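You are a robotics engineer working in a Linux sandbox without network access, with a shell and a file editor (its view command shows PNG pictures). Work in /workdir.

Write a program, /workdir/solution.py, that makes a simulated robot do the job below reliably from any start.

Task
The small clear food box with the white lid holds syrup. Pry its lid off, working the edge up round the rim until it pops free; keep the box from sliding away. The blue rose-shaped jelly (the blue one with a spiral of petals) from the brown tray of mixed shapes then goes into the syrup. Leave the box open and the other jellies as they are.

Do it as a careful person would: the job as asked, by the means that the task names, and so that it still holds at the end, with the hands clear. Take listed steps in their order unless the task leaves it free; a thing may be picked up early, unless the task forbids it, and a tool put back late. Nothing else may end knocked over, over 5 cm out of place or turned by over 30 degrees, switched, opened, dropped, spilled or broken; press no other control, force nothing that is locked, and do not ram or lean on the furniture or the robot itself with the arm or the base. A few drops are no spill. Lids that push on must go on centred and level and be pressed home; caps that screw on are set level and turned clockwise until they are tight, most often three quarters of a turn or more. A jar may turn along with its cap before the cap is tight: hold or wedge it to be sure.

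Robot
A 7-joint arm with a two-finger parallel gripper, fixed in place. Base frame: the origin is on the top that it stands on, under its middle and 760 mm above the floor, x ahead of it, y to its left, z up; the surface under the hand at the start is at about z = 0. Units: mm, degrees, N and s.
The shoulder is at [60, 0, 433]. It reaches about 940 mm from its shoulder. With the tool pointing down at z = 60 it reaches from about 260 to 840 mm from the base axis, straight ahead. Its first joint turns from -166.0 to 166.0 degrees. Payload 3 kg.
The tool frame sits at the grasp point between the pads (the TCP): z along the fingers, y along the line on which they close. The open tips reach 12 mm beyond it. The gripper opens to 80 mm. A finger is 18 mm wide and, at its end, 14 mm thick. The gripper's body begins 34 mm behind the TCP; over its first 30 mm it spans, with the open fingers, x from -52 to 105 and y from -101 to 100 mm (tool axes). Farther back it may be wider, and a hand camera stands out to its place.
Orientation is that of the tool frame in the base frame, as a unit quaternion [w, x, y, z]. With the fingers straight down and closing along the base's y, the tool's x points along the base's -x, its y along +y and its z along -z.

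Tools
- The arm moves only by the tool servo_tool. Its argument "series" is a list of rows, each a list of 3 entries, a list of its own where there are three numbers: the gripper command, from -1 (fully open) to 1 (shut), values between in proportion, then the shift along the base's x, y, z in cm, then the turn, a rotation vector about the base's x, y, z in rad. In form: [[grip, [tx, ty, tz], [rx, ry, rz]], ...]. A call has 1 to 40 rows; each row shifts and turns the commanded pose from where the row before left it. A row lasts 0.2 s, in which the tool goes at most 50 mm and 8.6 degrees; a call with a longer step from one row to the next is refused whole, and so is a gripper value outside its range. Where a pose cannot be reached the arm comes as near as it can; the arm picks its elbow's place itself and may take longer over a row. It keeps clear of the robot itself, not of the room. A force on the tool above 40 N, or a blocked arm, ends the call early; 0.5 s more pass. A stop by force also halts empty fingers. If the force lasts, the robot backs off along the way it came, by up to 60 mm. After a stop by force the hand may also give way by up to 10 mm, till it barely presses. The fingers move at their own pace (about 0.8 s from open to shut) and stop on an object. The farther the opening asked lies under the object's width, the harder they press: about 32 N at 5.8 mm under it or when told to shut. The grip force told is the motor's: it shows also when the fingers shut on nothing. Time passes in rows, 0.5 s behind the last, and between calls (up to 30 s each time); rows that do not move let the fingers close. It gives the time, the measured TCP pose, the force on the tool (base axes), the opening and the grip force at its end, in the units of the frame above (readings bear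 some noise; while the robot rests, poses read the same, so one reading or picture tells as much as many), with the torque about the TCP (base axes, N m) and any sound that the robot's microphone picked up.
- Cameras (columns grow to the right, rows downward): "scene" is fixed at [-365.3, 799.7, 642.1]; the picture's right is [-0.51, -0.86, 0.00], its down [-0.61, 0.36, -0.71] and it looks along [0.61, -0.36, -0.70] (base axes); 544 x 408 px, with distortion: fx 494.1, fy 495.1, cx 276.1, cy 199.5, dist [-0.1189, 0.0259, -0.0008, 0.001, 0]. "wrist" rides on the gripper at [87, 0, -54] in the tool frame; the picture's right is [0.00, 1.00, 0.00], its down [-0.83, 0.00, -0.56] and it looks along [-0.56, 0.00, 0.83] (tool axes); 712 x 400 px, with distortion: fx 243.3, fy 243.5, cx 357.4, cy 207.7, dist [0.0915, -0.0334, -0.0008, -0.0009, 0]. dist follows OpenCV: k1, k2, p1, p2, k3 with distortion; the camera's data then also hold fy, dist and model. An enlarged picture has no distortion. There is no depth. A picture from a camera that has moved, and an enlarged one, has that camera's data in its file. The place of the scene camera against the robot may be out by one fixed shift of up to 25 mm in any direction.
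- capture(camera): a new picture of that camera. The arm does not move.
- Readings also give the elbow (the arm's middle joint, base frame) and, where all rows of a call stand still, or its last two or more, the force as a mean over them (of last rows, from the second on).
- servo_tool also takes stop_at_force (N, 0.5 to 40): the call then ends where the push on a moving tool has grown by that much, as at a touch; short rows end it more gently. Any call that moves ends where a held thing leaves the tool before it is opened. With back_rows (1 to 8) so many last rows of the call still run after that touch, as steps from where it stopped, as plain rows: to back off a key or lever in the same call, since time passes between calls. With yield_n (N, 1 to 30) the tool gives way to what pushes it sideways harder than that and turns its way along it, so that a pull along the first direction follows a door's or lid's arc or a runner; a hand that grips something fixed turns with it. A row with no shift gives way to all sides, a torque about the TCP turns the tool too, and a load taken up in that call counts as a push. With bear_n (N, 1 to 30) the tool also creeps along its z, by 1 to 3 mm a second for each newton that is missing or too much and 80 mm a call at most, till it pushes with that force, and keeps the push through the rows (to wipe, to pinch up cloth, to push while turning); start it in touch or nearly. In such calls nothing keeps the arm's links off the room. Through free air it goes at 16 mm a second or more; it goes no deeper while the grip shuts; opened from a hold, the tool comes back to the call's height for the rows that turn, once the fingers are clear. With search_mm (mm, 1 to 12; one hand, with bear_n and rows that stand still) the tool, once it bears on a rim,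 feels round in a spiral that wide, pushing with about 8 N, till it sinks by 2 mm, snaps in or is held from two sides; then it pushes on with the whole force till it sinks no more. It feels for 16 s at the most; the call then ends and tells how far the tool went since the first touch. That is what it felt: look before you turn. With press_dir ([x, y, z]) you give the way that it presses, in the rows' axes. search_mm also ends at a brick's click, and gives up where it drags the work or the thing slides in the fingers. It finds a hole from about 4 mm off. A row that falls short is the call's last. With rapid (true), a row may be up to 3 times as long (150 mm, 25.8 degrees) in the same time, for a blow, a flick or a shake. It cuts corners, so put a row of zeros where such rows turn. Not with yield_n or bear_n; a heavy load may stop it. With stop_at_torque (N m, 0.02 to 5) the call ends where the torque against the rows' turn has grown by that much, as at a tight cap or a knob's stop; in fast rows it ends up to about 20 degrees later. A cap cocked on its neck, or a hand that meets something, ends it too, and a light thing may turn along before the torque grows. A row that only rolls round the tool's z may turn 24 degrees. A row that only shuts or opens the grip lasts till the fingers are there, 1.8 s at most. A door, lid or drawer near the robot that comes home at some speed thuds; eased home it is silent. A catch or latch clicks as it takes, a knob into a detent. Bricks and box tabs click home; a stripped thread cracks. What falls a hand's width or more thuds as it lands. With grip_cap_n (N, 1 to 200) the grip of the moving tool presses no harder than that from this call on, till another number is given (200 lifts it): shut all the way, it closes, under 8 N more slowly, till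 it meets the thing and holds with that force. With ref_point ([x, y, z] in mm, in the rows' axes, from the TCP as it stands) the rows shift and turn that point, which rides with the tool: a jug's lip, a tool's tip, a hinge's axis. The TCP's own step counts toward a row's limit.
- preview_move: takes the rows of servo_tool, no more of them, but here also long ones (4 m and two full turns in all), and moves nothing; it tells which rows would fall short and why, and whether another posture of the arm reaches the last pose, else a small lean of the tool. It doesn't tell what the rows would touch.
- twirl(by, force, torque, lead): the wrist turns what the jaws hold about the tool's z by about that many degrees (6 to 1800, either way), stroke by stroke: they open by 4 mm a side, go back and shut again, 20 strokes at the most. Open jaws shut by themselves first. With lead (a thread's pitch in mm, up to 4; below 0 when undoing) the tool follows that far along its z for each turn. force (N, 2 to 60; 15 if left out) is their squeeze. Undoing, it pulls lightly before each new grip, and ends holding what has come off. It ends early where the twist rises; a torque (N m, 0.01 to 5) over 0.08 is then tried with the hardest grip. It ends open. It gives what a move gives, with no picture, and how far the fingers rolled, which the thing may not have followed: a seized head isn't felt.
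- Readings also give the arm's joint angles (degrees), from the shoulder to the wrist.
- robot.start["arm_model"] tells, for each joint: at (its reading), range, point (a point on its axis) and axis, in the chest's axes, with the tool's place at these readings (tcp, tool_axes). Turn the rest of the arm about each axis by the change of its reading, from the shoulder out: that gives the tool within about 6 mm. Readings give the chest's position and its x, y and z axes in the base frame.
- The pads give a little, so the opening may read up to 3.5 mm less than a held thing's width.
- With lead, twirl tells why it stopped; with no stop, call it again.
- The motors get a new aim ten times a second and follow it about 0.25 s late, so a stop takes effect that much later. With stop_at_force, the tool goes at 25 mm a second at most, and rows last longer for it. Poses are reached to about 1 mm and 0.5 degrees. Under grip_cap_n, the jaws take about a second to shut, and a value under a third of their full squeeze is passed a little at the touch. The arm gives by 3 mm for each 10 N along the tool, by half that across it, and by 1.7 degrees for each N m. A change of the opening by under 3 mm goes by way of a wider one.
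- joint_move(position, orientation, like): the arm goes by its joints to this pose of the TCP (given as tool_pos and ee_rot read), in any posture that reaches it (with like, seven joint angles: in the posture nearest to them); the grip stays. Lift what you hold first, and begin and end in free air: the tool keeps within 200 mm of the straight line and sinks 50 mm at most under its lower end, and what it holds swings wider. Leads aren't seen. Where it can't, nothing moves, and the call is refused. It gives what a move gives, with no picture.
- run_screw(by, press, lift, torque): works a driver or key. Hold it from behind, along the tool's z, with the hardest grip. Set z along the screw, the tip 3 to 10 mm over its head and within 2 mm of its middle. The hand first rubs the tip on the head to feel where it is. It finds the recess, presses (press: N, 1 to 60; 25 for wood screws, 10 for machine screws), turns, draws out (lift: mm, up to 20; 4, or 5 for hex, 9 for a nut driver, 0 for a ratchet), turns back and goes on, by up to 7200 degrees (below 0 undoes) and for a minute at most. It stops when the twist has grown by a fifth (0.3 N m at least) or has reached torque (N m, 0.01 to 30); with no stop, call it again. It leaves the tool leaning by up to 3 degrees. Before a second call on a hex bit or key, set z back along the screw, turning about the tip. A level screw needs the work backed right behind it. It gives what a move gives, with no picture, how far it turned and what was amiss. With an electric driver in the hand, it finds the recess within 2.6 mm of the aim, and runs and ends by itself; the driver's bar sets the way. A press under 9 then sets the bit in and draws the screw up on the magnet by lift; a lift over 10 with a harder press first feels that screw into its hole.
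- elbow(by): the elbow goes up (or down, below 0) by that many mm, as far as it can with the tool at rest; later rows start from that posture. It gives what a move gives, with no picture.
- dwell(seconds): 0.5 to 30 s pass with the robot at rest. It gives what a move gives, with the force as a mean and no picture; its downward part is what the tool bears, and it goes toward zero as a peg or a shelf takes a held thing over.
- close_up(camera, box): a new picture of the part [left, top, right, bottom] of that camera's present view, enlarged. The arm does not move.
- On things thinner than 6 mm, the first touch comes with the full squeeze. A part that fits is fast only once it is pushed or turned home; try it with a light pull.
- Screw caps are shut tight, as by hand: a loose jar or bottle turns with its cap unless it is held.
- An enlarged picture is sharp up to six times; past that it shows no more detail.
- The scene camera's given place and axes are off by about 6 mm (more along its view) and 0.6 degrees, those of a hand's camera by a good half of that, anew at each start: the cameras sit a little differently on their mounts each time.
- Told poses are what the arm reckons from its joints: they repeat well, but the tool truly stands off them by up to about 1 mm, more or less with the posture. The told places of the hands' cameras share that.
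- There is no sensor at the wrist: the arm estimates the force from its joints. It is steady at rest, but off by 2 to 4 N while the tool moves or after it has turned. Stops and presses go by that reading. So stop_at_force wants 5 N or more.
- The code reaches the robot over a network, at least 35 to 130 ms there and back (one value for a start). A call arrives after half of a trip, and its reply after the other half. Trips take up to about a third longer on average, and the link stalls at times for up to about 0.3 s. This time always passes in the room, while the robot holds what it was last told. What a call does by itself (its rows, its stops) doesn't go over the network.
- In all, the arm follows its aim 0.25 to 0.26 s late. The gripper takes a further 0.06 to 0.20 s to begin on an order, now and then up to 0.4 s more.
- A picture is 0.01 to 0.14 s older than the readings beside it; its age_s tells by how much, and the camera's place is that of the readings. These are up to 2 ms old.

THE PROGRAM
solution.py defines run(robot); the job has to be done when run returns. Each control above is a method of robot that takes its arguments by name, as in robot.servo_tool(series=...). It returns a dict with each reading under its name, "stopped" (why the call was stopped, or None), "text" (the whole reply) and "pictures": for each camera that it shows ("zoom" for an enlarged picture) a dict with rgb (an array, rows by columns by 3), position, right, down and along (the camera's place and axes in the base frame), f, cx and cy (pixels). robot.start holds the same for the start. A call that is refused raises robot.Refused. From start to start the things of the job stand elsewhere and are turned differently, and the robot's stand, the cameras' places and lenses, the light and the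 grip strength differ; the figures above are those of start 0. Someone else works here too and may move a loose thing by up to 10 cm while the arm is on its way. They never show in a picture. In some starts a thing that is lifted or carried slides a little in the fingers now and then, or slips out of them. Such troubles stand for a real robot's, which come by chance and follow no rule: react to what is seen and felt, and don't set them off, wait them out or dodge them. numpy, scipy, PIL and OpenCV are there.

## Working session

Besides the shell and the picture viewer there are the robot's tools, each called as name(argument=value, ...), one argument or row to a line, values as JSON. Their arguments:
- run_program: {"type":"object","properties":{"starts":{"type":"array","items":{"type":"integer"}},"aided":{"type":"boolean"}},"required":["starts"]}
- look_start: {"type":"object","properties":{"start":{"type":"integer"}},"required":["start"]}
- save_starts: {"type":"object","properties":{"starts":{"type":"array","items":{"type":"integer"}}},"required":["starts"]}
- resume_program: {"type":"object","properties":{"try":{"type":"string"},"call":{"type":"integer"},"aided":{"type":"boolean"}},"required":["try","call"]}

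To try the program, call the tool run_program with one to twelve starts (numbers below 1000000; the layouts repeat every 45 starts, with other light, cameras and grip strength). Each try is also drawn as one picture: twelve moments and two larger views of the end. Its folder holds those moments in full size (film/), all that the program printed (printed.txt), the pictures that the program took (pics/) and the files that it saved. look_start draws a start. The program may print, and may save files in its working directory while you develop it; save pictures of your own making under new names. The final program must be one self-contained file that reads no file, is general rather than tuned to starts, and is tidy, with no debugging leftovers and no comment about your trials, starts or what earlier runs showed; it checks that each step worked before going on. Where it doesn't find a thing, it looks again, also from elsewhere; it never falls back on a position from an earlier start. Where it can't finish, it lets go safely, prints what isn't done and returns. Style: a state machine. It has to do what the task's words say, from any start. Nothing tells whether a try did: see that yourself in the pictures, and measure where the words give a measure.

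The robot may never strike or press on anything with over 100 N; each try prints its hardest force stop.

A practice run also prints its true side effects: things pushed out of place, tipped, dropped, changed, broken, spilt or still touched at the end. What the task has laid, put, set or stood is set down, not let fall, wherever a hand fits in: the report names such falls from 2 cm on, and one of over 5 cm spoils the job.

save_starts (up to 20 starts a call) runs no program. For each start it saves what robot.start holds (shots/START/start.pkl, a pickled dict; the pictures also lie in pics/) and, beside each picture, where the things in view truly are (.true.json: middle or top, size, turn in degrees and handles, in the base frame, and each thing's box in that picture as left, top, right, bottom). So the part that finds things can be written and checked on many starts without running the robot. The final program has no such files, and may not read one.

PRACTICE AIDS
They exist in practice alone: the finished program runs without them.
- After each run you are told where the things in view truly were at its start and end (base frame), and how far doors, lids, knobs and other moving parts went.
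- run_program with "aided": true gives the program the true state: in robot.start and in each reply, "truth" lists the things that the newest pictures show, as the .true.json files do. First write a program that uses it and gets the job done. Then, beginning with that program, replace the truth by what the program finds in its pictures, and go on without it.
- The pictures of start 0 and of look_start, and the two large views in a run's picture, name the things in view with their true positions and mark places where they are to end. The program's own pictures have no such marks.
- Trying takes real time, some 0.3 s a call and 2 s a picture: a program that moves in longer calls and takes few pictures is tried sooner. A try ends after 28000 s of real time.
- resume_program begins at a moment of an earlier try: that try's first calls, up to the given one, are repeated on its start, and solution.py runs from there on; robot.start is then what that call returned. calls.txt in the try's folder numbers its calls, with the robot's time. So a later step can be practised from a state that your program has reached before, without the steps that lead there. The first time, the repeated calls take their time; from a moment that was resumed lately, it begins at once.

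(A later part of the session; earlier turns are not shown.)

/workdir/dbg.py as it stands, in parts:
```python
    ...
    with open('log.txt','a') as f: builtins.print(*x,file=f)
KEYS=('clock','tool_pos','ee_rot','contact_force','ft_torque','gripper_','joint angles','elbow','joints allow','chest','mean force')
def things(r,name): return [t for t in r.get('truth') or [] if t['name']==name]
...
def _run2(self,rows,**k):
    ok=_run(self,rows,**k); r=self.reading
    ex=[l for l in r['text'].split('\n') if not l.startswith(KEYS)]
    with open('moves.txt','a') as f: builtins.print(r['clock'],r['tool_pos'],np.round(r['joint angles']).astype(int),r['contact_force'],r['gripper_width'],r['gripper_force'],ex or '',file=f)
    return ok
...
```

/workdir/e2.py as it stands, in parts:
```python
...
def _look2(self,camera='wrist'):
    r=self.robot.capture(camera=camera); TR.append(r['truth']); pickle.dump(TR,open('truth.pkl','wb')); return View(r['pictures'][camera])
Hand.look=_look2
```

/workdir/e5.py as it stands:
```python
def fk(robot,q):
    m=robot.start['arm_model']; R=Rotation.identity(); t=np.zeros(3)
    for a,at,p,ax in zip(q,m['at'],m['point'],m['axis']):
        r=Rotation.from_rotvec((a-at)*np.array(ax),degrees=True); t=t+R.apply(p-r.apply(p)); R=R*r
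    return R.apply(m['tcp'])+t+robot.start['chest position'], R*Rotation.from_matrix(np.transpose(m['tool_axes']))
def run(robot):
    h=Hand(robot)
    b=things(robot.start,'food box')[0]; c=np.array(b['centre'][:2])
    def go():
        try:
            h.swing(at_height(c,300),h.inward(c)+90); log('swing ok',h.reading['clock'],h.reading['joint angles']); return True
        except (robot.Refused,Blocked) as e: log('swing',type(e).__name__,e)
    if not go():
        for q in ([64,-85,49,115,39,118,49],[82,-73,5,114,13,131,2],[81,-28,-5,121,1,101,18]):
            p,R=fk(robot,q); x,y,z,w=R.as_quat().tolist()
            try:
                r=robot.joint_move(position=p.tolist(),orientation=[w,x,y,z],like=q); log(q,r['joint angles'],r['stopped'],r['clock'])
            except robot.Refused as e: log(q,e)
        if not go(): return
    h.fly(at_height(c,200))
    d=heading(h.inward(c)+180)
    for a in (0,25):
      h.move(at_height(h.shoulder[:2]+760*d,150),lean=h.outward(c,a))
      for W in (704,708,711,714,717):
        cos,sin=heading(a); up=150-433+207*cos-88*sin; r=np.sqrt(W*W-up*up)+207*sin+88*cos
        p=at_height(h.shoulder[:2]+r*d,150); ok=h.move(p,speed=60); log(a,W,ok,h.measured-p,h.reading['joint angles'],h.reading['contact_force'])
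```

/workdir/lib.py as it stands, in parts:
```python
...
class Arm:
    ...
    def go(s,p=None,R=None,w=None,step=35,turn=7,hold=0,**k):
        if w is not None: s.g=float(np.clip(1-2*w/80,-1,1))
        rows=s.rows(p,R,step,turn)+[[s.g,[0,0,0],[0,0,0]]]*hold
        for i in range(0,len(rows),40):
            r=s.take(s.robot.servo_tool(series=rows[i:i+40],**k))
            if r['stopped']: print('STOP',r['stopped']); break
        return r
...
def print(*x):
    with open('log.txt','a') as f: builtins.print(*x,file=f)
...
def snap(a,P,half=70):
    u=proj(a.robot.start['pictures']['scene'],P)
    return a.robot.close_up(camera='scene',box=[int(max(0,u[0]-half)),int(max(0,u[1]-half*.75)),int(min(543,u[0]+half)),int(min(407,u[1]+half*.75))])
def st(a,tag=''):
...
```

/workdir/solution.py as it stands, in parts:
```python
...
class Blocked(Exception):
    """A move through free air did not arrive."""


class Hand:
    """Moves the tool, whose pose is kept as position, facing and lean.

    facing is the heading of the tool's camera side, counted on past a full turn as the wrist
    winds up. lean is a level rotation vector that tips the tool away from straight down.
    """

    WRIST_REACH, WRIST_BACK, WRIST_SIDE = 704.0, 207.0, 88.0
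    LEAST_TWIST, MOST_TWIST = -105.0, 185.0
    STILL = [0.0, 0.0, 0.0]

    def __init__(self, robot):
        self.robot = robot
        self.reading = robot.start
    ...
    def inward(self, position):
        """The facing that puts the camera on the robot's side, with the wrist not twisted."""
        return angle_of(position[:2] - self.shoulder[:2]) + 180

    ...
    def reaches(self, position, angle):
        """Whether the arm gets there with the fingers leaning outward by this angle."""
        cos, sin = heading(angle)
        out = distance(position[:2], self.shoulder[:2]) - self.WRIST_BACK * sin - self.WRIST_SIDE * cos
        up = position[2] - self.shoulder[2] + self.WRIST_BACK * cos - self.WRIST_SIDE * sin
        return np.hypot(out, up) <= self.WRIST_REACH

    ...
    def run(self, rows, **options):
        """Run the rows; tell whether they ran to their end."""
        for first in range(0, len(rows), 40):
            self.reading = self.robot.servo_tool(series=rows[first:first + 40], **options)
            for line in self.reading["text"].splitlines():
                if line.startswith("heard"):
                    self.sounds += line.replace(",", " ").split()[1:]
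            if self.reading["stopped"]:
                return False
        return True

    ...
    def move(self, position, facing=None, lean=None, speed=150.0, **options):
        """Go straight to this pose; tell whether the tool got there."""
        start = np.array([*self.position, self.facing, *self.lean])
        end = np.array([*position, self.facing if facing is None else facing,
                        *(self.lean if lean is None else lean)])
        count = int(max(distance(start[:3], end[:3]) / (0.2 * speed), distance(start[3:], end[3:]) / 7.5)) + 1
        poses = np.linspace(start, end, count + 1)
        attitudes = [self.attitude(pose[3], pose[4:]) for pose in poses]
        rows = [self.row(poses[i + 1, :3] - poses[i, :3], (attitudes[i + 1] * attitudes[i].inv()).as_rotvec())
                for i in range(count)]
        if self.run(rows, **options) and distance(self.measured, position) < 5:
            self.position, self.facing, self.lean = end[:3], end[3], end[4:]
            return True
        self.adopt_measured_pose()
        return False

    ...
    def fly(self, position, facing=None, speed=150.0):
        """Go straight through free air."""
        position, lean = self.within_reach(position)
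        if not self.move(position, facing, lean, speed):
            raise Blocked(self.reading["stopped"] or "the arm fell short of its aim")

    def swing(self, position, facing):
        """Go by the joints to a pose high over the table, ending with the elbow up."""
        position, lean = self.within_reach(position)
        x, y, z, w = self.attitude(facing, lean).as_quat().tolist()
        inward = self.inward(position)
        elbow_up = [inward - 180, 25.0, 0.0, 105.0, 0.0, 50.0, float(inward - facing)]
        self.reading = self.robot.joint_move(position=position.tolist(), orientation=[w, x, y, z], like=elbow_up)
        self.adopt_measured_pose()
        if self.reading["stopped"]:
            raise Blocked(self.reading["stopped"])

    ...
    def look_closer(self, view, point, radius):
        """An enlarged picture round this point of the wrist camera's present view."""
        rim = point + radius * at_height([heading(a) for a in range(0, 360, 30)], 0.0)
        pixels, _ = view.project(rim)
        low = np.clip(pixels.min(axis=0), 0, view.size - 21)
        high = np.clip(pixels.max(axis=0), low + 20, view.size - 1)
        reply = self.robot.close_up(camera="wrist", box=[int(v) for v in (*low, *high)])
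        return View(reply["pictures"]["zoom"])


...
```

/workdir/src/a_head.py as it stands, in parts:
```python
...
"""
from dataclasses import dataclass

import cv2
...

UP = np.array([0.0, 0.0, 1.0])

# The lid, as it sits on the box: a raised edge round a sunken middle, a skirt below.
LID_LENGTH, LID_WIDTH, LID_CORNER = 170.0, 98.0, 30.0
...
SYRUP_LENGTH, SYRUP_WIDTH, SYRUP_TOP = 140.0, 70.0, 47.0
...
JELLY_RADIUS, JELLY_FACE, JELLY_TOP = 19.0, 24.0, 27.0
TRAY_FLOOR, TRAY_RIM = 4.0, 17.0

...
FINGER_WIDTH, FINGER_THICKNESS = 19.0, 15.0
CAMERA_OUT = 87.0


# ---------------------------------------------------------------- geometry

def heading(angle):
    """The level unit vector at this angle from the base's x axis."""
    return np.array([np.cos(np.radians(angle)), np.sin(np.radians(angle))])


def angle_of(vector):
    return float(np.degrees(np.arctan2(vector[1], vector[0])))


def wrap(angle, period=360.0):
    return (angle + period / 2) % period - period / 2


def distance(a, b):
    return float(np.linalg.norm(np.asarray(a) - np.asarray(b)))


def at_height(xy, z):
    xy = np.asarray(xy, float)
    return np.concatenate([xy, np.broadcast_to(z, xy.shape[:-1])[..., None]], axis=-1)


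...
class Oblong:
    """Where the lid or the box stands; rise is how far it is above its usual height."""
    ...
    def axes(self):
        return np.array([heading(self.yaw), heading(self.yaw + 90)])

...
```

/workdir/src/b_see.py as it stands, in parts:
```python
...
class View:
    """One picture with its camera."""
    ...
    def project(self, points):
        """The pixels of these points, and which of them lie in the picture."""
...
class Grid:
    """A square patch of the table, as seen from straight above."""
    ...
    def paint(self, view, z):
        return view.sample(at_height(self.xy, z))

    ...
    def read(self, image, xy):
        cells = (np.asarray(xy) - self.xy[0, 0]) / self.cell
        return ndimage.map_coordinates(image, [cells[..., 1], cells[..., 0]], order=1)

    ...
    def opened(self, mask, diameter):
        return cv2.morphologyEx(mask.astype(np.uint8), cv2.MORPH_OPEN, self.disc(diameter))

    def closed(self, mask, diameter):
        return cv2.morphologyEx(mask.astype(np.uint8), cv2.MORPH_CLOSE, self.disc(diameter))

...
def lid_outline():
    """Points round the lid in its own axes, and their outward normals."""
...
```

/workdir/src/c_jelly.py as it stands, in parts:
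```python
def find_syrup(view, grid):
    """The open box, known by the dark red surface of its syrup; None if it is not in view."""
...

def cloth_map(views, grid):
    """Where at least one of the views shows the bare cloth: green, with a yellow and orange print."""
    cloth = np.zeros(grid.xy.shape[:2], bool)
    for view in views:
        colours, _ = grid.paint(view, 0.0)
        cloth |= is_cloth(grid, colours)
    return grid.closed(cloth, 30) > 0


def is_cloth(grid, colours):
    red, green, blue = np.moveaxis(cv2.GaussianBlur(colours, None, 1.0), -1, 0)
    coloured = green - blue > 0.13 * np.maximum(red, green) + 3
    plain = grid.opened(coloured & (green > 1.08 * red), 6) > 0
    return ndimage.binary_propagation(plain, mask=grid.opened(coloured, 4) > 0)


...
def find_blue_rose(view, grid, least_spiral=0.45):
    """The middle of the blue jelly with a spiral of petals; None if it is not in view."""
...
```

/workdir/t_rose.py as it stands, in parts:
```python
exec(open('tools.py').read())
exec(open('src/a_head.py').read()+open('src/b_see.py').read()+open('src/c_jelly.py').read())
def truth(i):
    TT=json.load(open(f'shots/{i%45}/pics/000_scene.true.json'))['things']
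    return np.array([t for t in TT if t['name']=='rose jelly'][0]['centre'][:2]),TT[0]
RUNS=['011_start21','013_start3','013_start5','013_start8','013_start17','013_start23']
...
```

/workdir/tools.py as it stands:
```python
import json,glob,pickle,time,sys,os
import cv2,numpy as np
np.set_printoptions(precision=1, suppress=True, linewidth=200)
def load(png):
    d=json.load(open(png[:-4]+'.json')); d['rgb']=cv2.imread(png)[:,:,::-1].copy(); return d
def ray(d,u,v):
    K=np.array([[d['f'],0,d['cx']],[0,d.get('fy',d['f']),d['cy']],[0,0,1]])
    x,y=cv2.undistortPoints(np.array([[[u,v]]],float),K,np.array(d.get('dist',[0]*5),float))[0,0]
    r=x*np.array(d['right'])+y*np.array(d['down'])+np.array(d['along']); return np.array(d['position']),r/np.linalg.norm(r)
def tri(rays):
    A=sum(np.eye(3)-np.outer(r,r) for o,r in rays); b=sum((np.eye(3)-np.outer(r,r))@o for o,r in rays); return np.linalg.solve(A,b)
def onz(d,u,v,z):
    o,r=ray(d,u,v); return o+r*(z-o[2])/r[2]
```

run_program(
  starts=[6,26,28],
  aided=true,
)

```text
start 6: the program ran to its end; ended at 27 s after 18 calls; force stops 0; side effects: none; picture: runs/017_start6/film.png
truly, at the start (base frame, mm): food box middle [50.0, 552.0, 30.0], turned -90.0 degrees; rose jelly middle [308.0, 617.0, 13.0]; lid middle [50.0, 552.0, 59.0], turned -90.0 degrees
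truly, at the end (base frame, mm): food box middle [50.0, 552.0, 30.0], turned -90.0 degrees; rose jelly middle [308.0, 617.0, 13.0]; kitchen scale tare button middle [199.0, 1015.0, 19.0], slid to -0.0 (shut 0.0, open 2.0); lid middle [50.0, 552.0, 59.0], turned -90.0 degrees; kitchen scale middle [285.0, 1070.0, 9.0], turned -90.0 degrees; coin middle [385.0, 895.0, 1.0], turned -90.0 degrees; coin middle [395.0, 862.0, 1.0], turned -50.0 degrees; coin middle [390.0, 785.0, 1.0], turned -10.0 degrees; daisy jelly middle [345.0, 655.0, 12.0]; rose jelly middle [306.0, 573.0, 13.0]; star jelly middle [350.0, 615.0, 13.0]; flower jelly middle [390.0, 663.0, 12.0]; dessert fork middle [213.0, 492.0, 7.0], turned 92.0 degrees; fork tray middle [201.0, 480.0, 8.0], turned -89.0 degrees; flower jelly middle [350.0, 572.0, 12.0]
truly, parts that move: kitchen scale tare button slides from 0 (shut) to 2 (open) mm: -0 at the start, -0 to -0 on the way, -0 at the end

start 26: the program ran to its end; ended at 25 s after 18 calls; force stops 0; side effects: none; picture: runs/017_start26/film.png
truly, at the start (base frame, mm): food box middle [0.0, 563.0, 30.0], turned -90.0 degrees; rose jelly middle [258.0, 567.0, 13.0]; lid middle [0.0, 563.0, 59.0], turned -90.0 degrees
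truly, at the end (base frame, mm): food box middle [0.0, 563.0, 30.0], turned -90.0 degrees; rose jelly middle [258.0, 567.0, 13.0]; kitchen scale tare button middle [149.0, 965.0, 19.0], slid to -0.0 (shut 0.0, open 2.0); lid middle [0.0, 563.0, 59.0], turned -90.0 degrees; kitchen scale middle [235.0, 1020.0, 9.0], turned -90.0 degrees; coin middle [335.0, 845.0, 1.0], turned -90.0 degrees; coin middle [345.0, 812.0, 1.0], turned -50.0 degrees; coin middle [340.0, 735.0, 1.0], turned -10.0 degrees; daisy jelly middle [295.0, 605.0, 12.0]
truly, parts that move: kitchen scale tare button slides from 0 (shut) to 2 (open) mm: -0 at the start, -0 to -0 on the way, -0 at the end

start 28: the program ran to its end; ended at 20 s after 14 calls; force stops 0; side effects: none; picture: runs/017_start28/film.png
truly, at the start (base frame, mm): food box middle [6.0, 680.0, 30.0], turned -90.0 degrees; rose jelly middle [308.0, 567.0, 13.0]; lid middle [6.0, 680.0, 59.0], turned -90.0 degrees
truly, at the end (base frame, mm): food box middle [6.0, 680.0, 30.0], turned -90.0 degrees; rose jelly middle [308.0, 567.0, 13.0]; lid middle [6.0, 680.0, 59.0], turned -90.0 degrees; kitchen scale tare button middle [199.0, 965.0, 19.0], slid to -0.0 (shut 0.0, open 2.0); kitchen scale middle [285.0, 1020.0, 9.0], turned -90.0 degrees; coin middle [385.0, 845.0, 1.0], turned -90.0 degrees; coin middle [395.0, 812.0, 1.0], turned -50.0 degrees; coin middle [390.0, 735.0, 1.0], turned -10.0 degrees
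truly, parts that move: kitchen scale tare button slides from 0 (shut) to 2 (open) mm: -0 at the start, -0 to -0 on the way, -0 at the end
```

```bash
cd /workdir && for d in $(ls -d runs/* | tail -3); do echo $d; cat $d/log.txt; done
```

```text
runs/017_start26
swing Refused it found no way there; nothing moved
[64, -85, 49, 115, 39, 118, 49] [80.5, -65.6, 54.1, 117.5, 26.6, 105.7, 65.3] None 2.8
[82, -73, 5, 114, 13, 131, 2] [80.1, -73.1, 4.9, 113.9, 13.4, 131.4, 0.5] None 5.1
[81, -28, -5, 121, 1, 101, 18] [77.7, -27.8, -2.5, 120.9, 1.9, 101.2, 16.6] None 7.1
swing ok 10.4 [93.3, 12.8, 2.8, 122.7, -0.7, 44.5, -89.6]
0 704 True [ 0.4 -0.8 -0.4] [94.0, 68.4, 3.8, 51.0, -4.0, 60.7, -88.7] [1.6, -3.1, 0.5]
0 708 True [ 0.1 -1.  -0.5] [94.2, 70.0, 3.9, 47.9, -4.0, 62.2, -88.7] [1.3, -2.9, 1.4]
0 711 True [ 0.5 -1.1  0. ] [94.2, 71.4, 3.9, 45.5, -4.0, 63.3, -88.8] [1.9, -1.6, 0.3]
0 714 True [ 0.4 -0.5  0.7] [94.4, 73.2, 3.9, 41.9, -4.0, 65.0, -88.9] [2.0, -3.2, 0.7]
0 717 True [ 0.2 -1.   0.1] [94.5, 75.2, 3.9, 38.2, -3.9, 66.6, -89.0] [2.3, -2.4, 1.2]
25 704 True [-0.1 -1.3  0.5] [94.4, 72.9, 3.1, 51.1, -4.6, 31.2, -87.9] [1.0, -1.5, 0.5]
25 708 True [ 0.2 -0.9 -0.7] [94.4, 74.8, 3.2, 47.7, -4.6, 32.8, -88.1] [1.5, -1.5, 0.1]
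25 711 True [ 0.1 -0.6 -0.1] [94.5, 76.4, 3.3, 44.6, -4.5, 34.2, -88.2] [2.7, -2.0, 0.8]
25 714 True [-0.2 -1.4 -0.4] [94.6, 77.7, 3.3, 42.3, -4.5, 35.2, -88.3] [2.7, -1.5, 0.0]
25 717 True [-0.1 -0.8  0.4] [94.7, 80.0, 3.4, 37.8, -4.4, 37.3, -88.5] [1.6, -1.2, -0.1]
runs/017_start28
swing ok 5.6 [91.9, 31.1, 3.2, 94.1, -2.0, 55.0, -89.0]
0 704 True [-0.3  0.2 -0.2] [93.2, 68.8, 2.8, 50.3, -3.2, 61.0, -88.9] [6.4, -0.6, 2.2]
0 708 True [ 0.2 -0.8 -0.5] [93.2, 70.1, 2.8, 47.9, -3.2, 62.1, -89.0] [6.3, -0.4, 3.0]
0 711 True [ 0.6 -0.7  0.7] [93.2, 71.5, 2.8, 45.1, -3.2, 63.4, -89.1] [5.1, -1.3, 3.5]
0 714 True [ 0.3 -0.5 -0.1] [93.4, 73.5, 2.8, 41.4, -3.2, 65.1, -89.1] [5.7, 0.1, 3.0]
0 717 True [ 0.4 -0.4  0.8] [93.5, 75.7, 2.8, 37.2, -3.2, 67.1, -89.2] [5.4, -0.1, 3.9]
25 704 True [-0.2 -0.1  0.8] [93.2, 73.0, 2.4, 50.9, -3.7, 31.0, -88.5] [7.9, -0.6, 1.7]
25 708 True [ 0.3 -0.3  0.8] [93.2, 74.7, 2.5, 47.9, -3.7, 32.3, -88.6] [8.5, -1.2, 2.5]
25 711 True [ 0.1 -0.1  1. ] [93.3, 76.2, 2.6, 44.9, -3.6, 33.7, -88.6] [7.7, -0.6, 2.4]
25 714 True [ 0.1 -0.9  0.9] [93.4, 77.7, 2.6, 42.0, -3.6, 35.0, -88.7] [7.0, -0.2, 1.9]
25 717 True [ 0.1 -0.9  0.9] [93.4, 79.6, 2.7, 38.6, -3.6, 36.6, -88.9] [7.5, -0.7, 2.1]
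runs/017_start6
swing Refused it found no way there; nothing moved
[64, -85, 49, 115, 39, 118, 49] [80.6, -65.2, 54.3, 117.4, 26.4, 105.7, 65.6] None 2.9
[82, -73, 5, 114, 13, 131, 2] [80.0, -73.2, 4.8, 114.0, 13.5, 131.4, 0.2] None 5.2
[81, -28, -5, 121, 1, 101, 18] [77.8, -27.8, -2.6, 121.0, 1.7, 101.2, 16.8] None 7.5
swing ok 10.9 [87.7, 10.8, 3.3, 125.5, -0.9, 43.9, -89.3]
0 704 True [-0.3 -1.   0.1] [89.6, 68.1, 2.8, 51.5, -3.0, 60.3, -88.9] [1.6, -3.9, -2.9]
0 708 True [-1.  -0.7  0.1] [89.7, 69.7, 2.8, 48.5, -3.0, 61.7, -88.8] [1.7, -3.6, -3.3]
0 711 True [-0.6 -0.6  0.8] [89.8, 71.0, 2.8, 46.1, -3.0, 62.8, -88.9] [1.8, -3.6, -2.9]
0 714 True [-0.3 -1.1  0.3] [89.8, 72.6, 2.8, 43.0, -3.0, 64.2, -89.0] [0.8, -2.1, -3.3]
0 717 True [-0.7 -0.5  0.2] [90.0, 75.0, 2.8, 38.6, -3.0, 66.2, -89.1] [1.4, -2.8, -3.2]
25 704 True [-0.5 -0.   0.8] [89.7, 73.0, 2.4, 50.9, -3.4, 31.2, -88.5] [2.1, -4.1, -2.4]
25 708 True [-1.1  0.4  0.3] [89.9, 75.0, 2.4, 47.2, -3.4, 32.8, -88.5] [3.3, -2.8, -2.4]
25 711 True [-0.7  0.2  0.4] [89.9, 76.5, 2.5, 44.4, -3.4, 34.0, -88.6] [2.5, -4.2, -1.9]
25 714 True [-0.6  0.1  0.3] [89.9, 78.3, 2.5, 41.0, -3.3, 35.6, -88.7] [2.4, -3.1, -2.9]
25 717 True [-1.1  0.7  0.6] [90.1, 81.1, 2.6, 35.7, -3.3, 38.2, -88.8] [2.0, -3.9, -1.6]
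```

```bash
cd /workdir && cat > t_in.py <<'E'
from t_rose import *
ims=[]
for r in RUNS:
    j,b=truth(int(r.split('start')[1])); c=np.array(b['centre'][:2])
    A=sorted(glob.glob(f'runs/{r}/pics/*.png'))
    for p in A[-2:]:
        v=View(load(p)); B=find_syrup(v,Grid(c,200,1.5)); g=Grid(c,85,0.5); g.xy=B.centre+g.offsets@B.axes
        col=g.paint(v,47.)[0][70:-70]; ims.append(np.clip(col*1.6,0,255).astype(np.uint8)[:,:,::-1])
cv2.imwrite('v/a.png',np.vstack([np.hstack(ims[k:k+4]) for k in range(0,12,4)]))
E
python3 t_in.py
```

```text
(no output)
```

View /workdir/v/a.png

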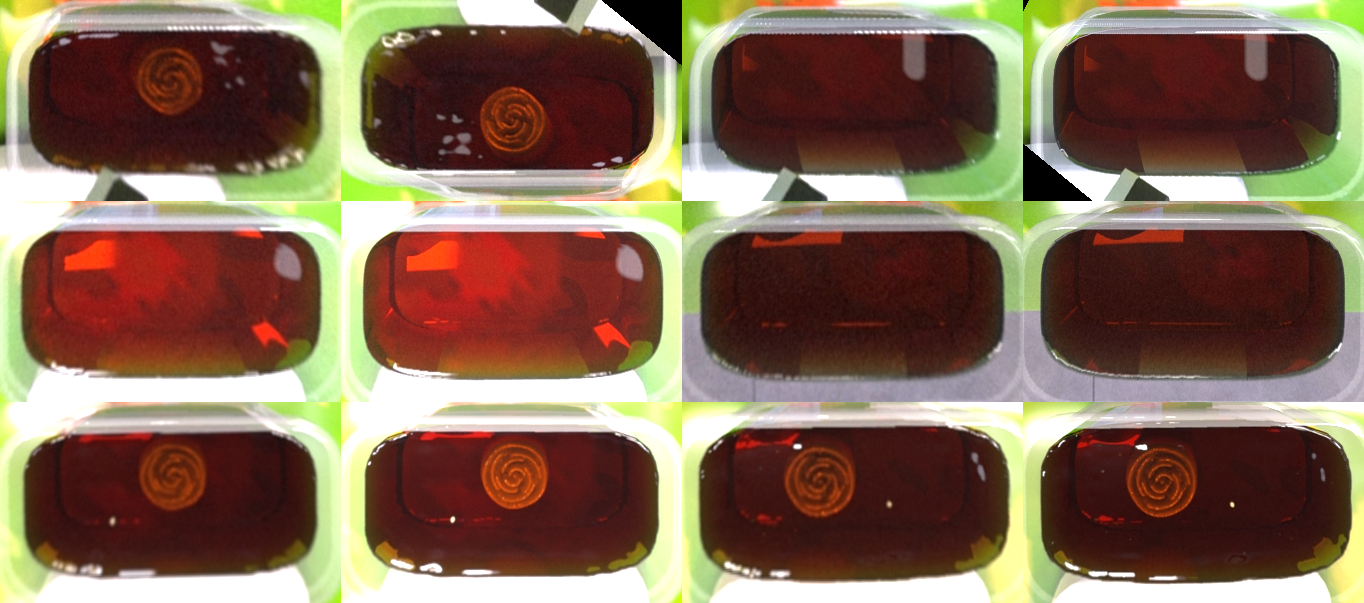

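```bash
cd /workdir && python3 - <<'E'
s=open('src/a_head.py').read()
s=s.replace('from dataclasses import dataclass\n','from collections import Counter\nfrom dataclasses import dataclass\nfrom enum import Enum, auto\n')
open('src/a_head.py','w').write(s)

s=open('src/c_jelly.py').read()
s=s.replace('''def cloth_map(views, grid):
    """Where at least one of the views shows the bare cloth: green, with a yellow and orange print."""
    cloth = np.zeros(grid.xy.shape[:2], bool)
    for view in views:
        colours, _ = grid.paint(view, 0.0)
        cloth |= is_cloth(grid, colours)
    return grid.closed(cloth, 30) > 0


def is_cloth(grid, colours):
    red, green, blue = np.moveaxis(cv2.GaussianBlur(colours, None, 1.0), -1, 0)
    coloured = green - blue > 0.13 * np.maximum(red, green) + 3
    plain = grid.opened(coloured & (green > 1.08 * red), 6) > 0
    return ndimage.binary_propagation(plain, mask=grid.opened(coloured, 4) > 0)
''','''def jelly_in_syrup(view, box):
    """Whether a jelly shows in the box; through the syrup it looks amber."""
    grid = Grid(box.centre, SYRUP_LENGTH / 2, 1.0)
    _, green, blue = np.moveaxis(cv2.GaussianBlur(grid.paint(view, SYRUP_TOP)[0], None, 2.0), -1, 0)
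    inside = np.all(np.abs(grid.offsets @ box.axes.T) < [SYRUP_LENGTH / 2 - 6, SYRUP_WIDTH / 2 - 6], axis=-1)
    amber = (green - blue > np.median((green - blue)[inside]) + 5) & (green > 1.3 * np.median(green[inside]))
    return bool(grid.opened(grid.closed(inside & amber, 5), 19).any())


def cloth_map(grid, paintings):
    """Where at least one painting shows the bare cloth: green, with a yellow and orange print."""
    cloth = np.zeros(grid.xy.shape[:2], bool)
    for colours in paintings:
        red, green, blue = np.moveaxis(cv2.GaussianBlur(colours, None, 1.0), -1, 0)
        coloured = green - blue > 0.13 * np.maximum(red, green) + 3
        plain = grid.opened(coloured & (green > 1.08 * red), 6) > 0
        cloth |= ndimage.binary_propagation(plain, mask=grid.opened(coloured, 4) > 0)
    return grid.closed(cloth, 30) > 0
''')
open('src/c_jelly.py','w').write(s)
E
cat > src/d_hand.py <<'E'
# ------------------------------------------------------------------ moving

class Blocked(Exception):
    """A move through free air did not arrive."""


class Hand:
    """Moves the tool, whose pose is kept as position, facing and lean.

    facing is the heading of the tool's camera side, counted on past a full turn as the wrist
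    winds up. lean is a level rotation vector that tips the tool away from straight down.
    """

    WRIST_REACH, WRIST_BACK, WRIST_SIDE = 715.0, 207.0, 88.0
    LEAST_TWIST, MOST_TWIST, MOST_LEAN = -105.0, 185.0, 35
    OVER_THE_SHOULDER = ([64, -85, 49, 115, 39, 118, 49],
                         [82, -73, 5, 114, 13, 131, 2],
                         [81, -28, -5, 121, 1, 101, 18])
    STILL = (0.0, 0.0, 0.0)

    def __init__(self, robot):
        self.robot = robot
        self.reading = robot.start
        self.sounds = []
        self.opening = 80.0
        self.camera_error = np.zeros(2)
        self.shoulder = np.add(robot.start["chest position"], robot.start["arm_model"]["point"][0])
        self.adopt_measured_pose()

    @property
    def measured(self):
        return np.array(self.reading["tool_pos"], float)

    @property
    def width(self):
        return self.reading["gripper_width"]

    @staticmethod
    def attitude(facing, lean):
        down = Rotation.from_euler("xz", [180, facing], degrees=True)
        return Rotation.from_rotvec([*lean, 0], degrees=True) * down

    def adopt_measured_pose(self):
        w, x, y, z = self.reading["ee_rot"]
        tool = Rotation.from_quat([x, y, z, w])
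        tip, _ = Rotation.align_vectors([tool.apply(UP)], [-UP])
        self.position = self.measured
        self.lean = tip.as_rotvec(degrees=True)[:2]
        wound = self.inward(self.position) - self.reading["joint angles"][6]
        self.facing = wound + wrap(angle_of((tip.inv() * tool).apply([1, 0, 0])) - wound)

    def inward(self, position):
        """The facing that puts the camera on the robot's side, with the wrist not twisted."""
        return angle_of(position[:2] - self.shoulder[:2]) + 180

    def facings(self, position, facing, period=180.0):
        """The facings that repeat with this period and that the wrist allows, the least twisted first."""
        inward = self.inward(position)
        twists = sorted(wrap(facing - inward, period) + period * np.arange(-1, 2), key=abs)
        return [inward + twist for twist in twists if self.LEAST_TWIST <= twist <= self.MOST_TWIST]

    def nearest_facings(self, position, facing):
        return sorted(self.facings(position, facing), key=lambda option: abs(option - self.facing))

    def reaches(self, position, angle):
        """Whether the arm gets there with the fingers leaning outward by this angle."""
        cos, sin = heading(angle)
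        out = distance(position[:2], self.shoulder[:2]) - self.WRIST_BACK * sin - self.WRIST_SIDE * cos
        up = position[2] - self.shoulder[2] + self.WRIST_BACK * cos - self.WRIST_SIDE * sin
        return np.hypot(out, up) <= self.WRIST_REACH

    def least_lean(self, position):
        return next((angle for angle in range(self.MOST_LEAN) if self.reaches(position, angle)), self.MOST_LEAN)

    def outward(self, position, angle):
        return angle * heading(self.inward(position) + 90)

    def call(self, control, **arguments):
        reply = getattr(self.robot, control)(**arguments)
        for line in reply["text"].splitlines():
            if line.startswith("heard"):
                self.sounds += line.replace(",", " ").split()[1:]
        if "tool_pos" in reply:
            self.reading = reply
        return reply

    def run(self, rows, **options):
        """Run the rows; tell whether they ran to their end."""
        return not any(self.call("servo_tool", series=rows[first:first + 40], **options)["stopped"]
                       for first in range(0, len(rows), 40))

    def row(self, shift=STILL, turn=STILL):
        return [1 - self.opening / 40, [float(v) / 10 for v in shift], [float(v) for v in turn]]

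    def move(self, position, facing=None, lean=None, speed=150.0, **options):
        """Go straight to this pose; tell whether the tool got there."""
        start = np.array([*self.position, self.facing, *self.lean])
        end = np.array([*position, self.facing if facing is None else facing,
                        *(self.lean if lean is None else lean)])
        count = int(max(distance(start[:3], end[:3]) / (0.2 * speed), distance(start[3:], end[3:]) / 7.5)) + 1
        poses = np.linspace(start, end, count + 1)
        attitudes = [self.attitude(pose[3], pose[4:]) for pose in poses]
        rows = [self.row(poses[i + 1, :3] - poses[i, :3], (attitudes[i + 1] * attitudes[i].inv()).as_rotvec())
                for i in range(count)]
        if self.run(rows, **options) and distance(self.measured, position) < 5:
            self.position, self.facing, self.lean = end[:3], end[3], end[4:]
            return True
        self.adopt_measured_pose()
        return False

    def fly(self, position, facing=None, lean=None, speed=150.0):
        """Go straight through free air."""
        if not self.move(position, facing, lean, speed):
            raise Blocked(self.reading["stopped"] or "the arm fell short of its aim")

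    def rise(self, z, speed=80.0):
        if self.position[2] < z - 2:
            self.fly(at_height(self.position[:2], z), speed=speed)

    def lower(self, z, expected, speed=10.0):
        """Go down to z or to a touch; one that comes above the expected height is felt for again."""
        aim = at_height(self.position[:2], z), self.facing, self.lean
        last = np.inf
        while not self.move(*aim, speed=speed, stop_at_force=5) and expected < self.measured[2] < last - 2:
            last = self.measured[2]
        return self.measured[2]

    def posture_pose(self, angles):
        """Where these joint angles put the tool."""
        model = self.robot.start["arm_model"]
        turn, shift = Rotation.identity(), np.array(self.robot.start["chest position"], float)
        for angle, at, point, axis in zip(angles, model["at"], model["point"], model["axis"]):
            joint = Rotation.from_rotvec((angle - at) * np.array(axis), degrees=True)
            turn, shift = turn * joint, shift + turn.apply(point - joint.apply(point))
        return shift + turn.apply(model["tcp"]), turn * Rotation.from_matrix(np.transpose(model["tool_axes"]))

    def move_joints(self, position, attitude, like):
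        x, y, z, w = attitude.as_quat().tolist()
        self.call("joint_move", position=position.tolist(), orientation=[w, x, y, z], like=like)
        self.adopt_measured_pose()
        if self.reading["stopped"]:
            raise Blocked(self.reading["stopped"])

    def swing(self, position, facing):
        """Go by the joints to a pose high over the table, ending with the elbow up.

        An arm that lies behind the robot's mast has no direct way there, and is brought
        forward over its shoulder first.
        """
        inward = self.inward(position)
        elbow_up = [inward - 180, 25.0, 0.0, 105.0, 0.0, 50.0, float(inward - facing)]
        aim = position, self.attitude(facing, LEVEL), elbow_up
        try:
            self.move_joints(*aim)
        except self.robot.Refused:
            for angles in self.OVER_THE_SHOULDER:
                self.move_joints(*self.posture_pose(angles), angles)
            self.move_joints(*aim)

    def grip(self, opening, force=200):
        self.opening = opening
        if not self.run([self.row()] * 3, grip_cap_n=force):
            self.adopt_measured_pose()

    def look(self):
        return self.corrected(View(self.call("capture", camera="wrist")["pictures"]["wrist"]))

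    def look_at_scene(self):
        return View(self.call("capture", camera="scene")["pictures"]["scene"])

    def look_down(self, xy, z, facing, stand_off=57.0, speed=150.0):
        """Hold the tool upright at height z, the camera a little to the side of xy, and look."""
        position = at_height(xy + (stand_off - CAMERA_OUT) * heading(facing), z)
        while not self.reaches(position, 0):
            position[:2] += 5 * heading(self.inward(position))
        self.rise(min(z, TRAVEL_HEIGHT))
        if z >= LOOKOUT_HEIGHT:
            self.rise(LOOKOUT_HEIGHT - 80, speed)
            self.swing(position, facing)
        else:
            self.fly(position, facing, LEVEL, speed)
        return self.look()

    def look_closer(self, view, point, radius):
        """An enlarged picture round this point of the wrist camera's present view."""
        rim = point + radius * at_height([heading(a) for a in range(0, 360, 30)], 0.0)
        pixels, _ = view.project(rim)
        low = np.clip(pixels.min(axis=0), 0, view.size - 21)
        high = np.clip(pixels.max(axis=0), low + 20, view.size - 1)
        reply = self.call("close_up", camera="wrist", box=[int(v) for v in (*low, *high)])
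        return self.corrected(View(reply["pictures"]["zoom"]))

    def corrected(self, view):
        view.eye = view.eye - at_height(self.camera_error @ axes_at(self.facing), 0.0)
        return view

    def reconcile(self, earlier, now):
        """The true place of what was seen from two opposite facings; half their gap is the camera's error."""
        self.camera_error += axes_at(self.facing) @ (now - earlier) / 2
        return (earlier + now) / 2


E
python3 - <<'E'
s=open('/workdir/src/a_head.py').read()
s=s.replace('''def angle_of(vector):''','''def axes_at(angle):
    return np.array([heading(angle), heading(angle + 90)])


def angle_of(vector):''')
s=s.replace('return np.array([heading(self.yaw), heading(self.yaw + 90)])','return axes_at(self.yaw)')
s=s.replace('UP = np.array([0.0, 0.0, 1.0])\n','UP = np.array([0.0, 0.0, 1.0])\nLEVEL = (0.0, 0.0)\n')
s=s.replace('CAMERA_OUT = 87.0\n','''CAMERA_OUT = 87.0

# Heights of the tool.
LOOKOUT_HEIGHT, TRAVEL_HEIGHT, CARRY_HEIGHT = 300.0, 140.0, 100.0

# Openings of the fingers round a jelly, and their squeeze on it.
JELLY_HELD, JELLY_FREE, JELLY_CLEAR = 33.0, 44.0, 48.0
JELLY_SQUEEZE = 3.0
''')
open('/workdir/src/a_head.py','w').write(s)
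E
cat > src/e_plan.py <<'E'
# ---------------------------------------------------------------- planning

def lid_rests(box, views):
    """Places on bare cloth for the lid, where the hand stays clear of the box; the best first."""
    grid = Grid(box.centre, 360, 2.0)
    room = grid.room(~cloth_map(grid, [grid.paint(view, 0.0)[0] for view in views]))
    outline, _ = lid_outline()
    cover = np.vstack([scale * outline for scale in (1.0, 0.65, 0.3)]) @ box.axes
    shifts = Grid(0, 230, 5.0).offsets.reshape(-1, 2)
    shifts = shifts[np.any(np.abs(shifts) >= [LID_LENGTH + 30, LID_WIDTH + 12], axis=1)]
    centres = box.centre + shifts @ box.axes
    margins = grid.read(room, centres[:, None] + cover).min(axis=1)
    scores = np.minimum(margins, 25) - 0.15 * np.linalg.norm(shifts, axis=1)
    return [Oblong(centres[i], box.yaw, score=scores[i]) for i in np.argsort(-scores) if margins[i] > 5]


class Surroundings:
    """The room for the fingers round the rose; places count from the rose's middle."""

    def __init__(self, sightings):
        self.grid = grid = Grid(0, 80, 1.0)
        tops = [Grid(centre, 80, 1.0).paint(view, JELLY_FACE) for view, centre in sightings]
        cloth = cloth_map(grid, [Grid(centre, 80, 1.0).paint(view, TRAY_RIM)[0] for view, centre in sightings])
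        reach = np.linalg.norm(grid.offsets, axis=-1)
        others = ~cloth & (reach > JELLY_RADIUS + 2)
        tall = others.copy()
        for colours, seen in tops:
            brightness = cv2.GaussianBlur(colours.max(axis=2), None, 1.0)
            tall &= ~seen | (brightness > 0.62 * brightness[reach < JELLY_RADIUS].mean())
        tall = grid.opened(grid.closed(tall, 3), 5) > 0
        rim = grid.opened(others & (grid.room(cloth) < TRAY_EDGE), 9) > 0
        self.on_cloth = cloth[reach < 2 * JELLY_RADIUS].mean() > 0.4
        self.above_rim = grid.room(tall)
        self.below_rim = grid.room(tall | rim)

    def clearance(self, room, places, facing, opening):
        """The least room round the two fingertips, with the tool at each of these places."""
        across = opening / 2 + np.linspace(0, FINGER_THICKNESS, 5)
        tips = [(x, y) for x in np.linspace(-0.5, 0.5, 6) * FINGER_WIDTH for y in (*across, *-across)]
        return self.grid.read(room, np.asarray(places)[..., None, :] + tips @ axes_at(facing)).min(axis=-1)

    def best_facing(self, room, opening, place=(0.0, 0.0), facings=range(180)):
        """The facing that leaves the fingers most room, and that room."""
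        clearances = [self.clearance(room, place, facing, opening) for facing in facings]
        return facings[int(np.argmax(clearances))], max(clearances)

    def roomier_place(self):
        """The nearest place with room for a deep grip that the rose can slide to, and that room."""
        places = Grid(0, 32, 2.0).offsets.reshape(-1, 2)
        on_the_way = self.grid.read(self.below_rim, np.linspace(0, 1, 5)[:, None, None] * places)
        places = places[on_the_way.min(axis=0) >= np.minimum(on_the_way[0], JELLY_RADIUS + 3) - 1]
        clearances = np.max([self.clearance(self.below_rim, places, facing, JELLY_CLEAR)
                             for facing in range(0, 180, 5)], axis=0)
        best = np.argmax(np.minimum(clearances, 4) - 0.1 * np.linalg.norm(places, axis=1))
        return places[best], clearances[best]

    def slide_path(self, place):
        """Pairs of place and facing for a shallow grip that slides the rose there."""
        path = [(np.zeros(2), self.best_facing(self.above_rim, JELLY_FREE)[0])]
        for step in np.linspace(0, place, 4)[1:]:
            near = range(path[-1][1] - 15, path[-1][1] + 16)
            path.append((step, self.best_facing(self.above_rim, JELLY_CLEAR - 8, step, near)[0]))
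        return path


E
sed -i 's/^TRAY_FLOOR, TRAY_RIM = 4.0, 17.0/TRAY_FLOOR, TRAY_RIM, TRAY_EDGE = 4.0, 17.0, 12.0/' src/a_head.py
cat > t_sur.py <<'E'
from t_rose import *
exec(open('src/e_plan.py').read())
def draw(S,sight,deep=None,path=None):
    g=S.grid; k=3
    im=np.mean([Grid(c,80,1/k).paint(v,24.)[0] for v,c in sight],0).astype(np.uint8)[:,:,::-1].copy()
    for m,col in ((S.below_rim<0,(255,255,0)),(S.above_rim<0,(0,255,0))):
        cv2.drawContours(im,[c*k for c in cv2.findContours(m.astype(np.uint8),cv2.RETR_LIST,cv2.CHAIN_APPROX_NONE)[0]],-1,col,1)
    def fing(p,f,w,col):
        for s in(1,-1):
            q=(p+np.array([[-9.5,s*w/2],[9.5,s*w/2],[9.5,s*(w/2+15)],[-9.5,s*(w/2+15)]])@axes_at(f)+80)*k
            cv2.polylines(im,[q.round().astype(np.int32)],True,col,1)
    for i,(p,f) in enumerate(path or []): fing(p,f,44 if i==0 else 34,(255,255,255) if i==0 else (150,150,150))
    if deep: fing(deep[0],deep[1],48,(0,0,255))
    return im
if __name__=='__main__':
  ims=[]
  for r in RUNS:
    j,b=truth(int(r.split('start')[1]))
    sight=[(v,find_blue_rose(v,Grid(j,60,0.5))) for v in [View(load(z)) for z in sorted(glob.glob(f'runs/{r}/pics/*zoom.png'))[:2]]]
    t0=time.time(); S=Surroundings(sight); d=S.best_facing(S.below_rim,48); p,c=S.roomier_place(); path=S.slide_path(p)
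    print(r,S.on_cloth,d,S.best_facing(S.above_rim,44),p,c,[round(wrap(f-b['yaw'],180)%180) for _,f in path],time.time()-t0)
    ims.append(draw(S,sight,(p,S.best_facing(S.below_rim,48,p)[0]),path))
  cv2.imwrite('v/a.png',np.vstack([np.hstack(ims[k:k+3]) for k in range(0,6,3)]))
E
python3 t_sur.py
```

```text
011_start21 False (133, np.float32(-5.0124917)) (132, np.float32(1.404103)) [20.  0.] 4.0 [132, 124, 116, 108] 0.0631251335144043
013_start3 False (4, np.float32(-5.337693)) (178, np.float32(1.476252)) [18. 10.] 4.1836467 [133, 123, 112, 98] 0.10482954978942871
013_start5 False (46, np.float32(-4.741542)) (43, np.float32(1.4316847)) [ 0. 20.] 5.0 [133, 125, 116, 101] 0.0629873275756836
013_start8 False (0, np.float32(-5.12345)) (178, np.float32(1.476252)) [14. 14.] 4.8621325 [133, 126, 116, 108] 0.09514474868774414
013_start17 False (88, np.float32(-5.30515)) (178, np.float32(1.1872058)) [14. 14.] 4.118706 [133, 125, 117, 108] 0.060562849044799805
013_start23 False (46, np.float32(-4.741542)) (42, np.float32(1.7542896)) [ 0. 20.] 5.0 [132, 125, 116, 107] 0.09901237487792969
```

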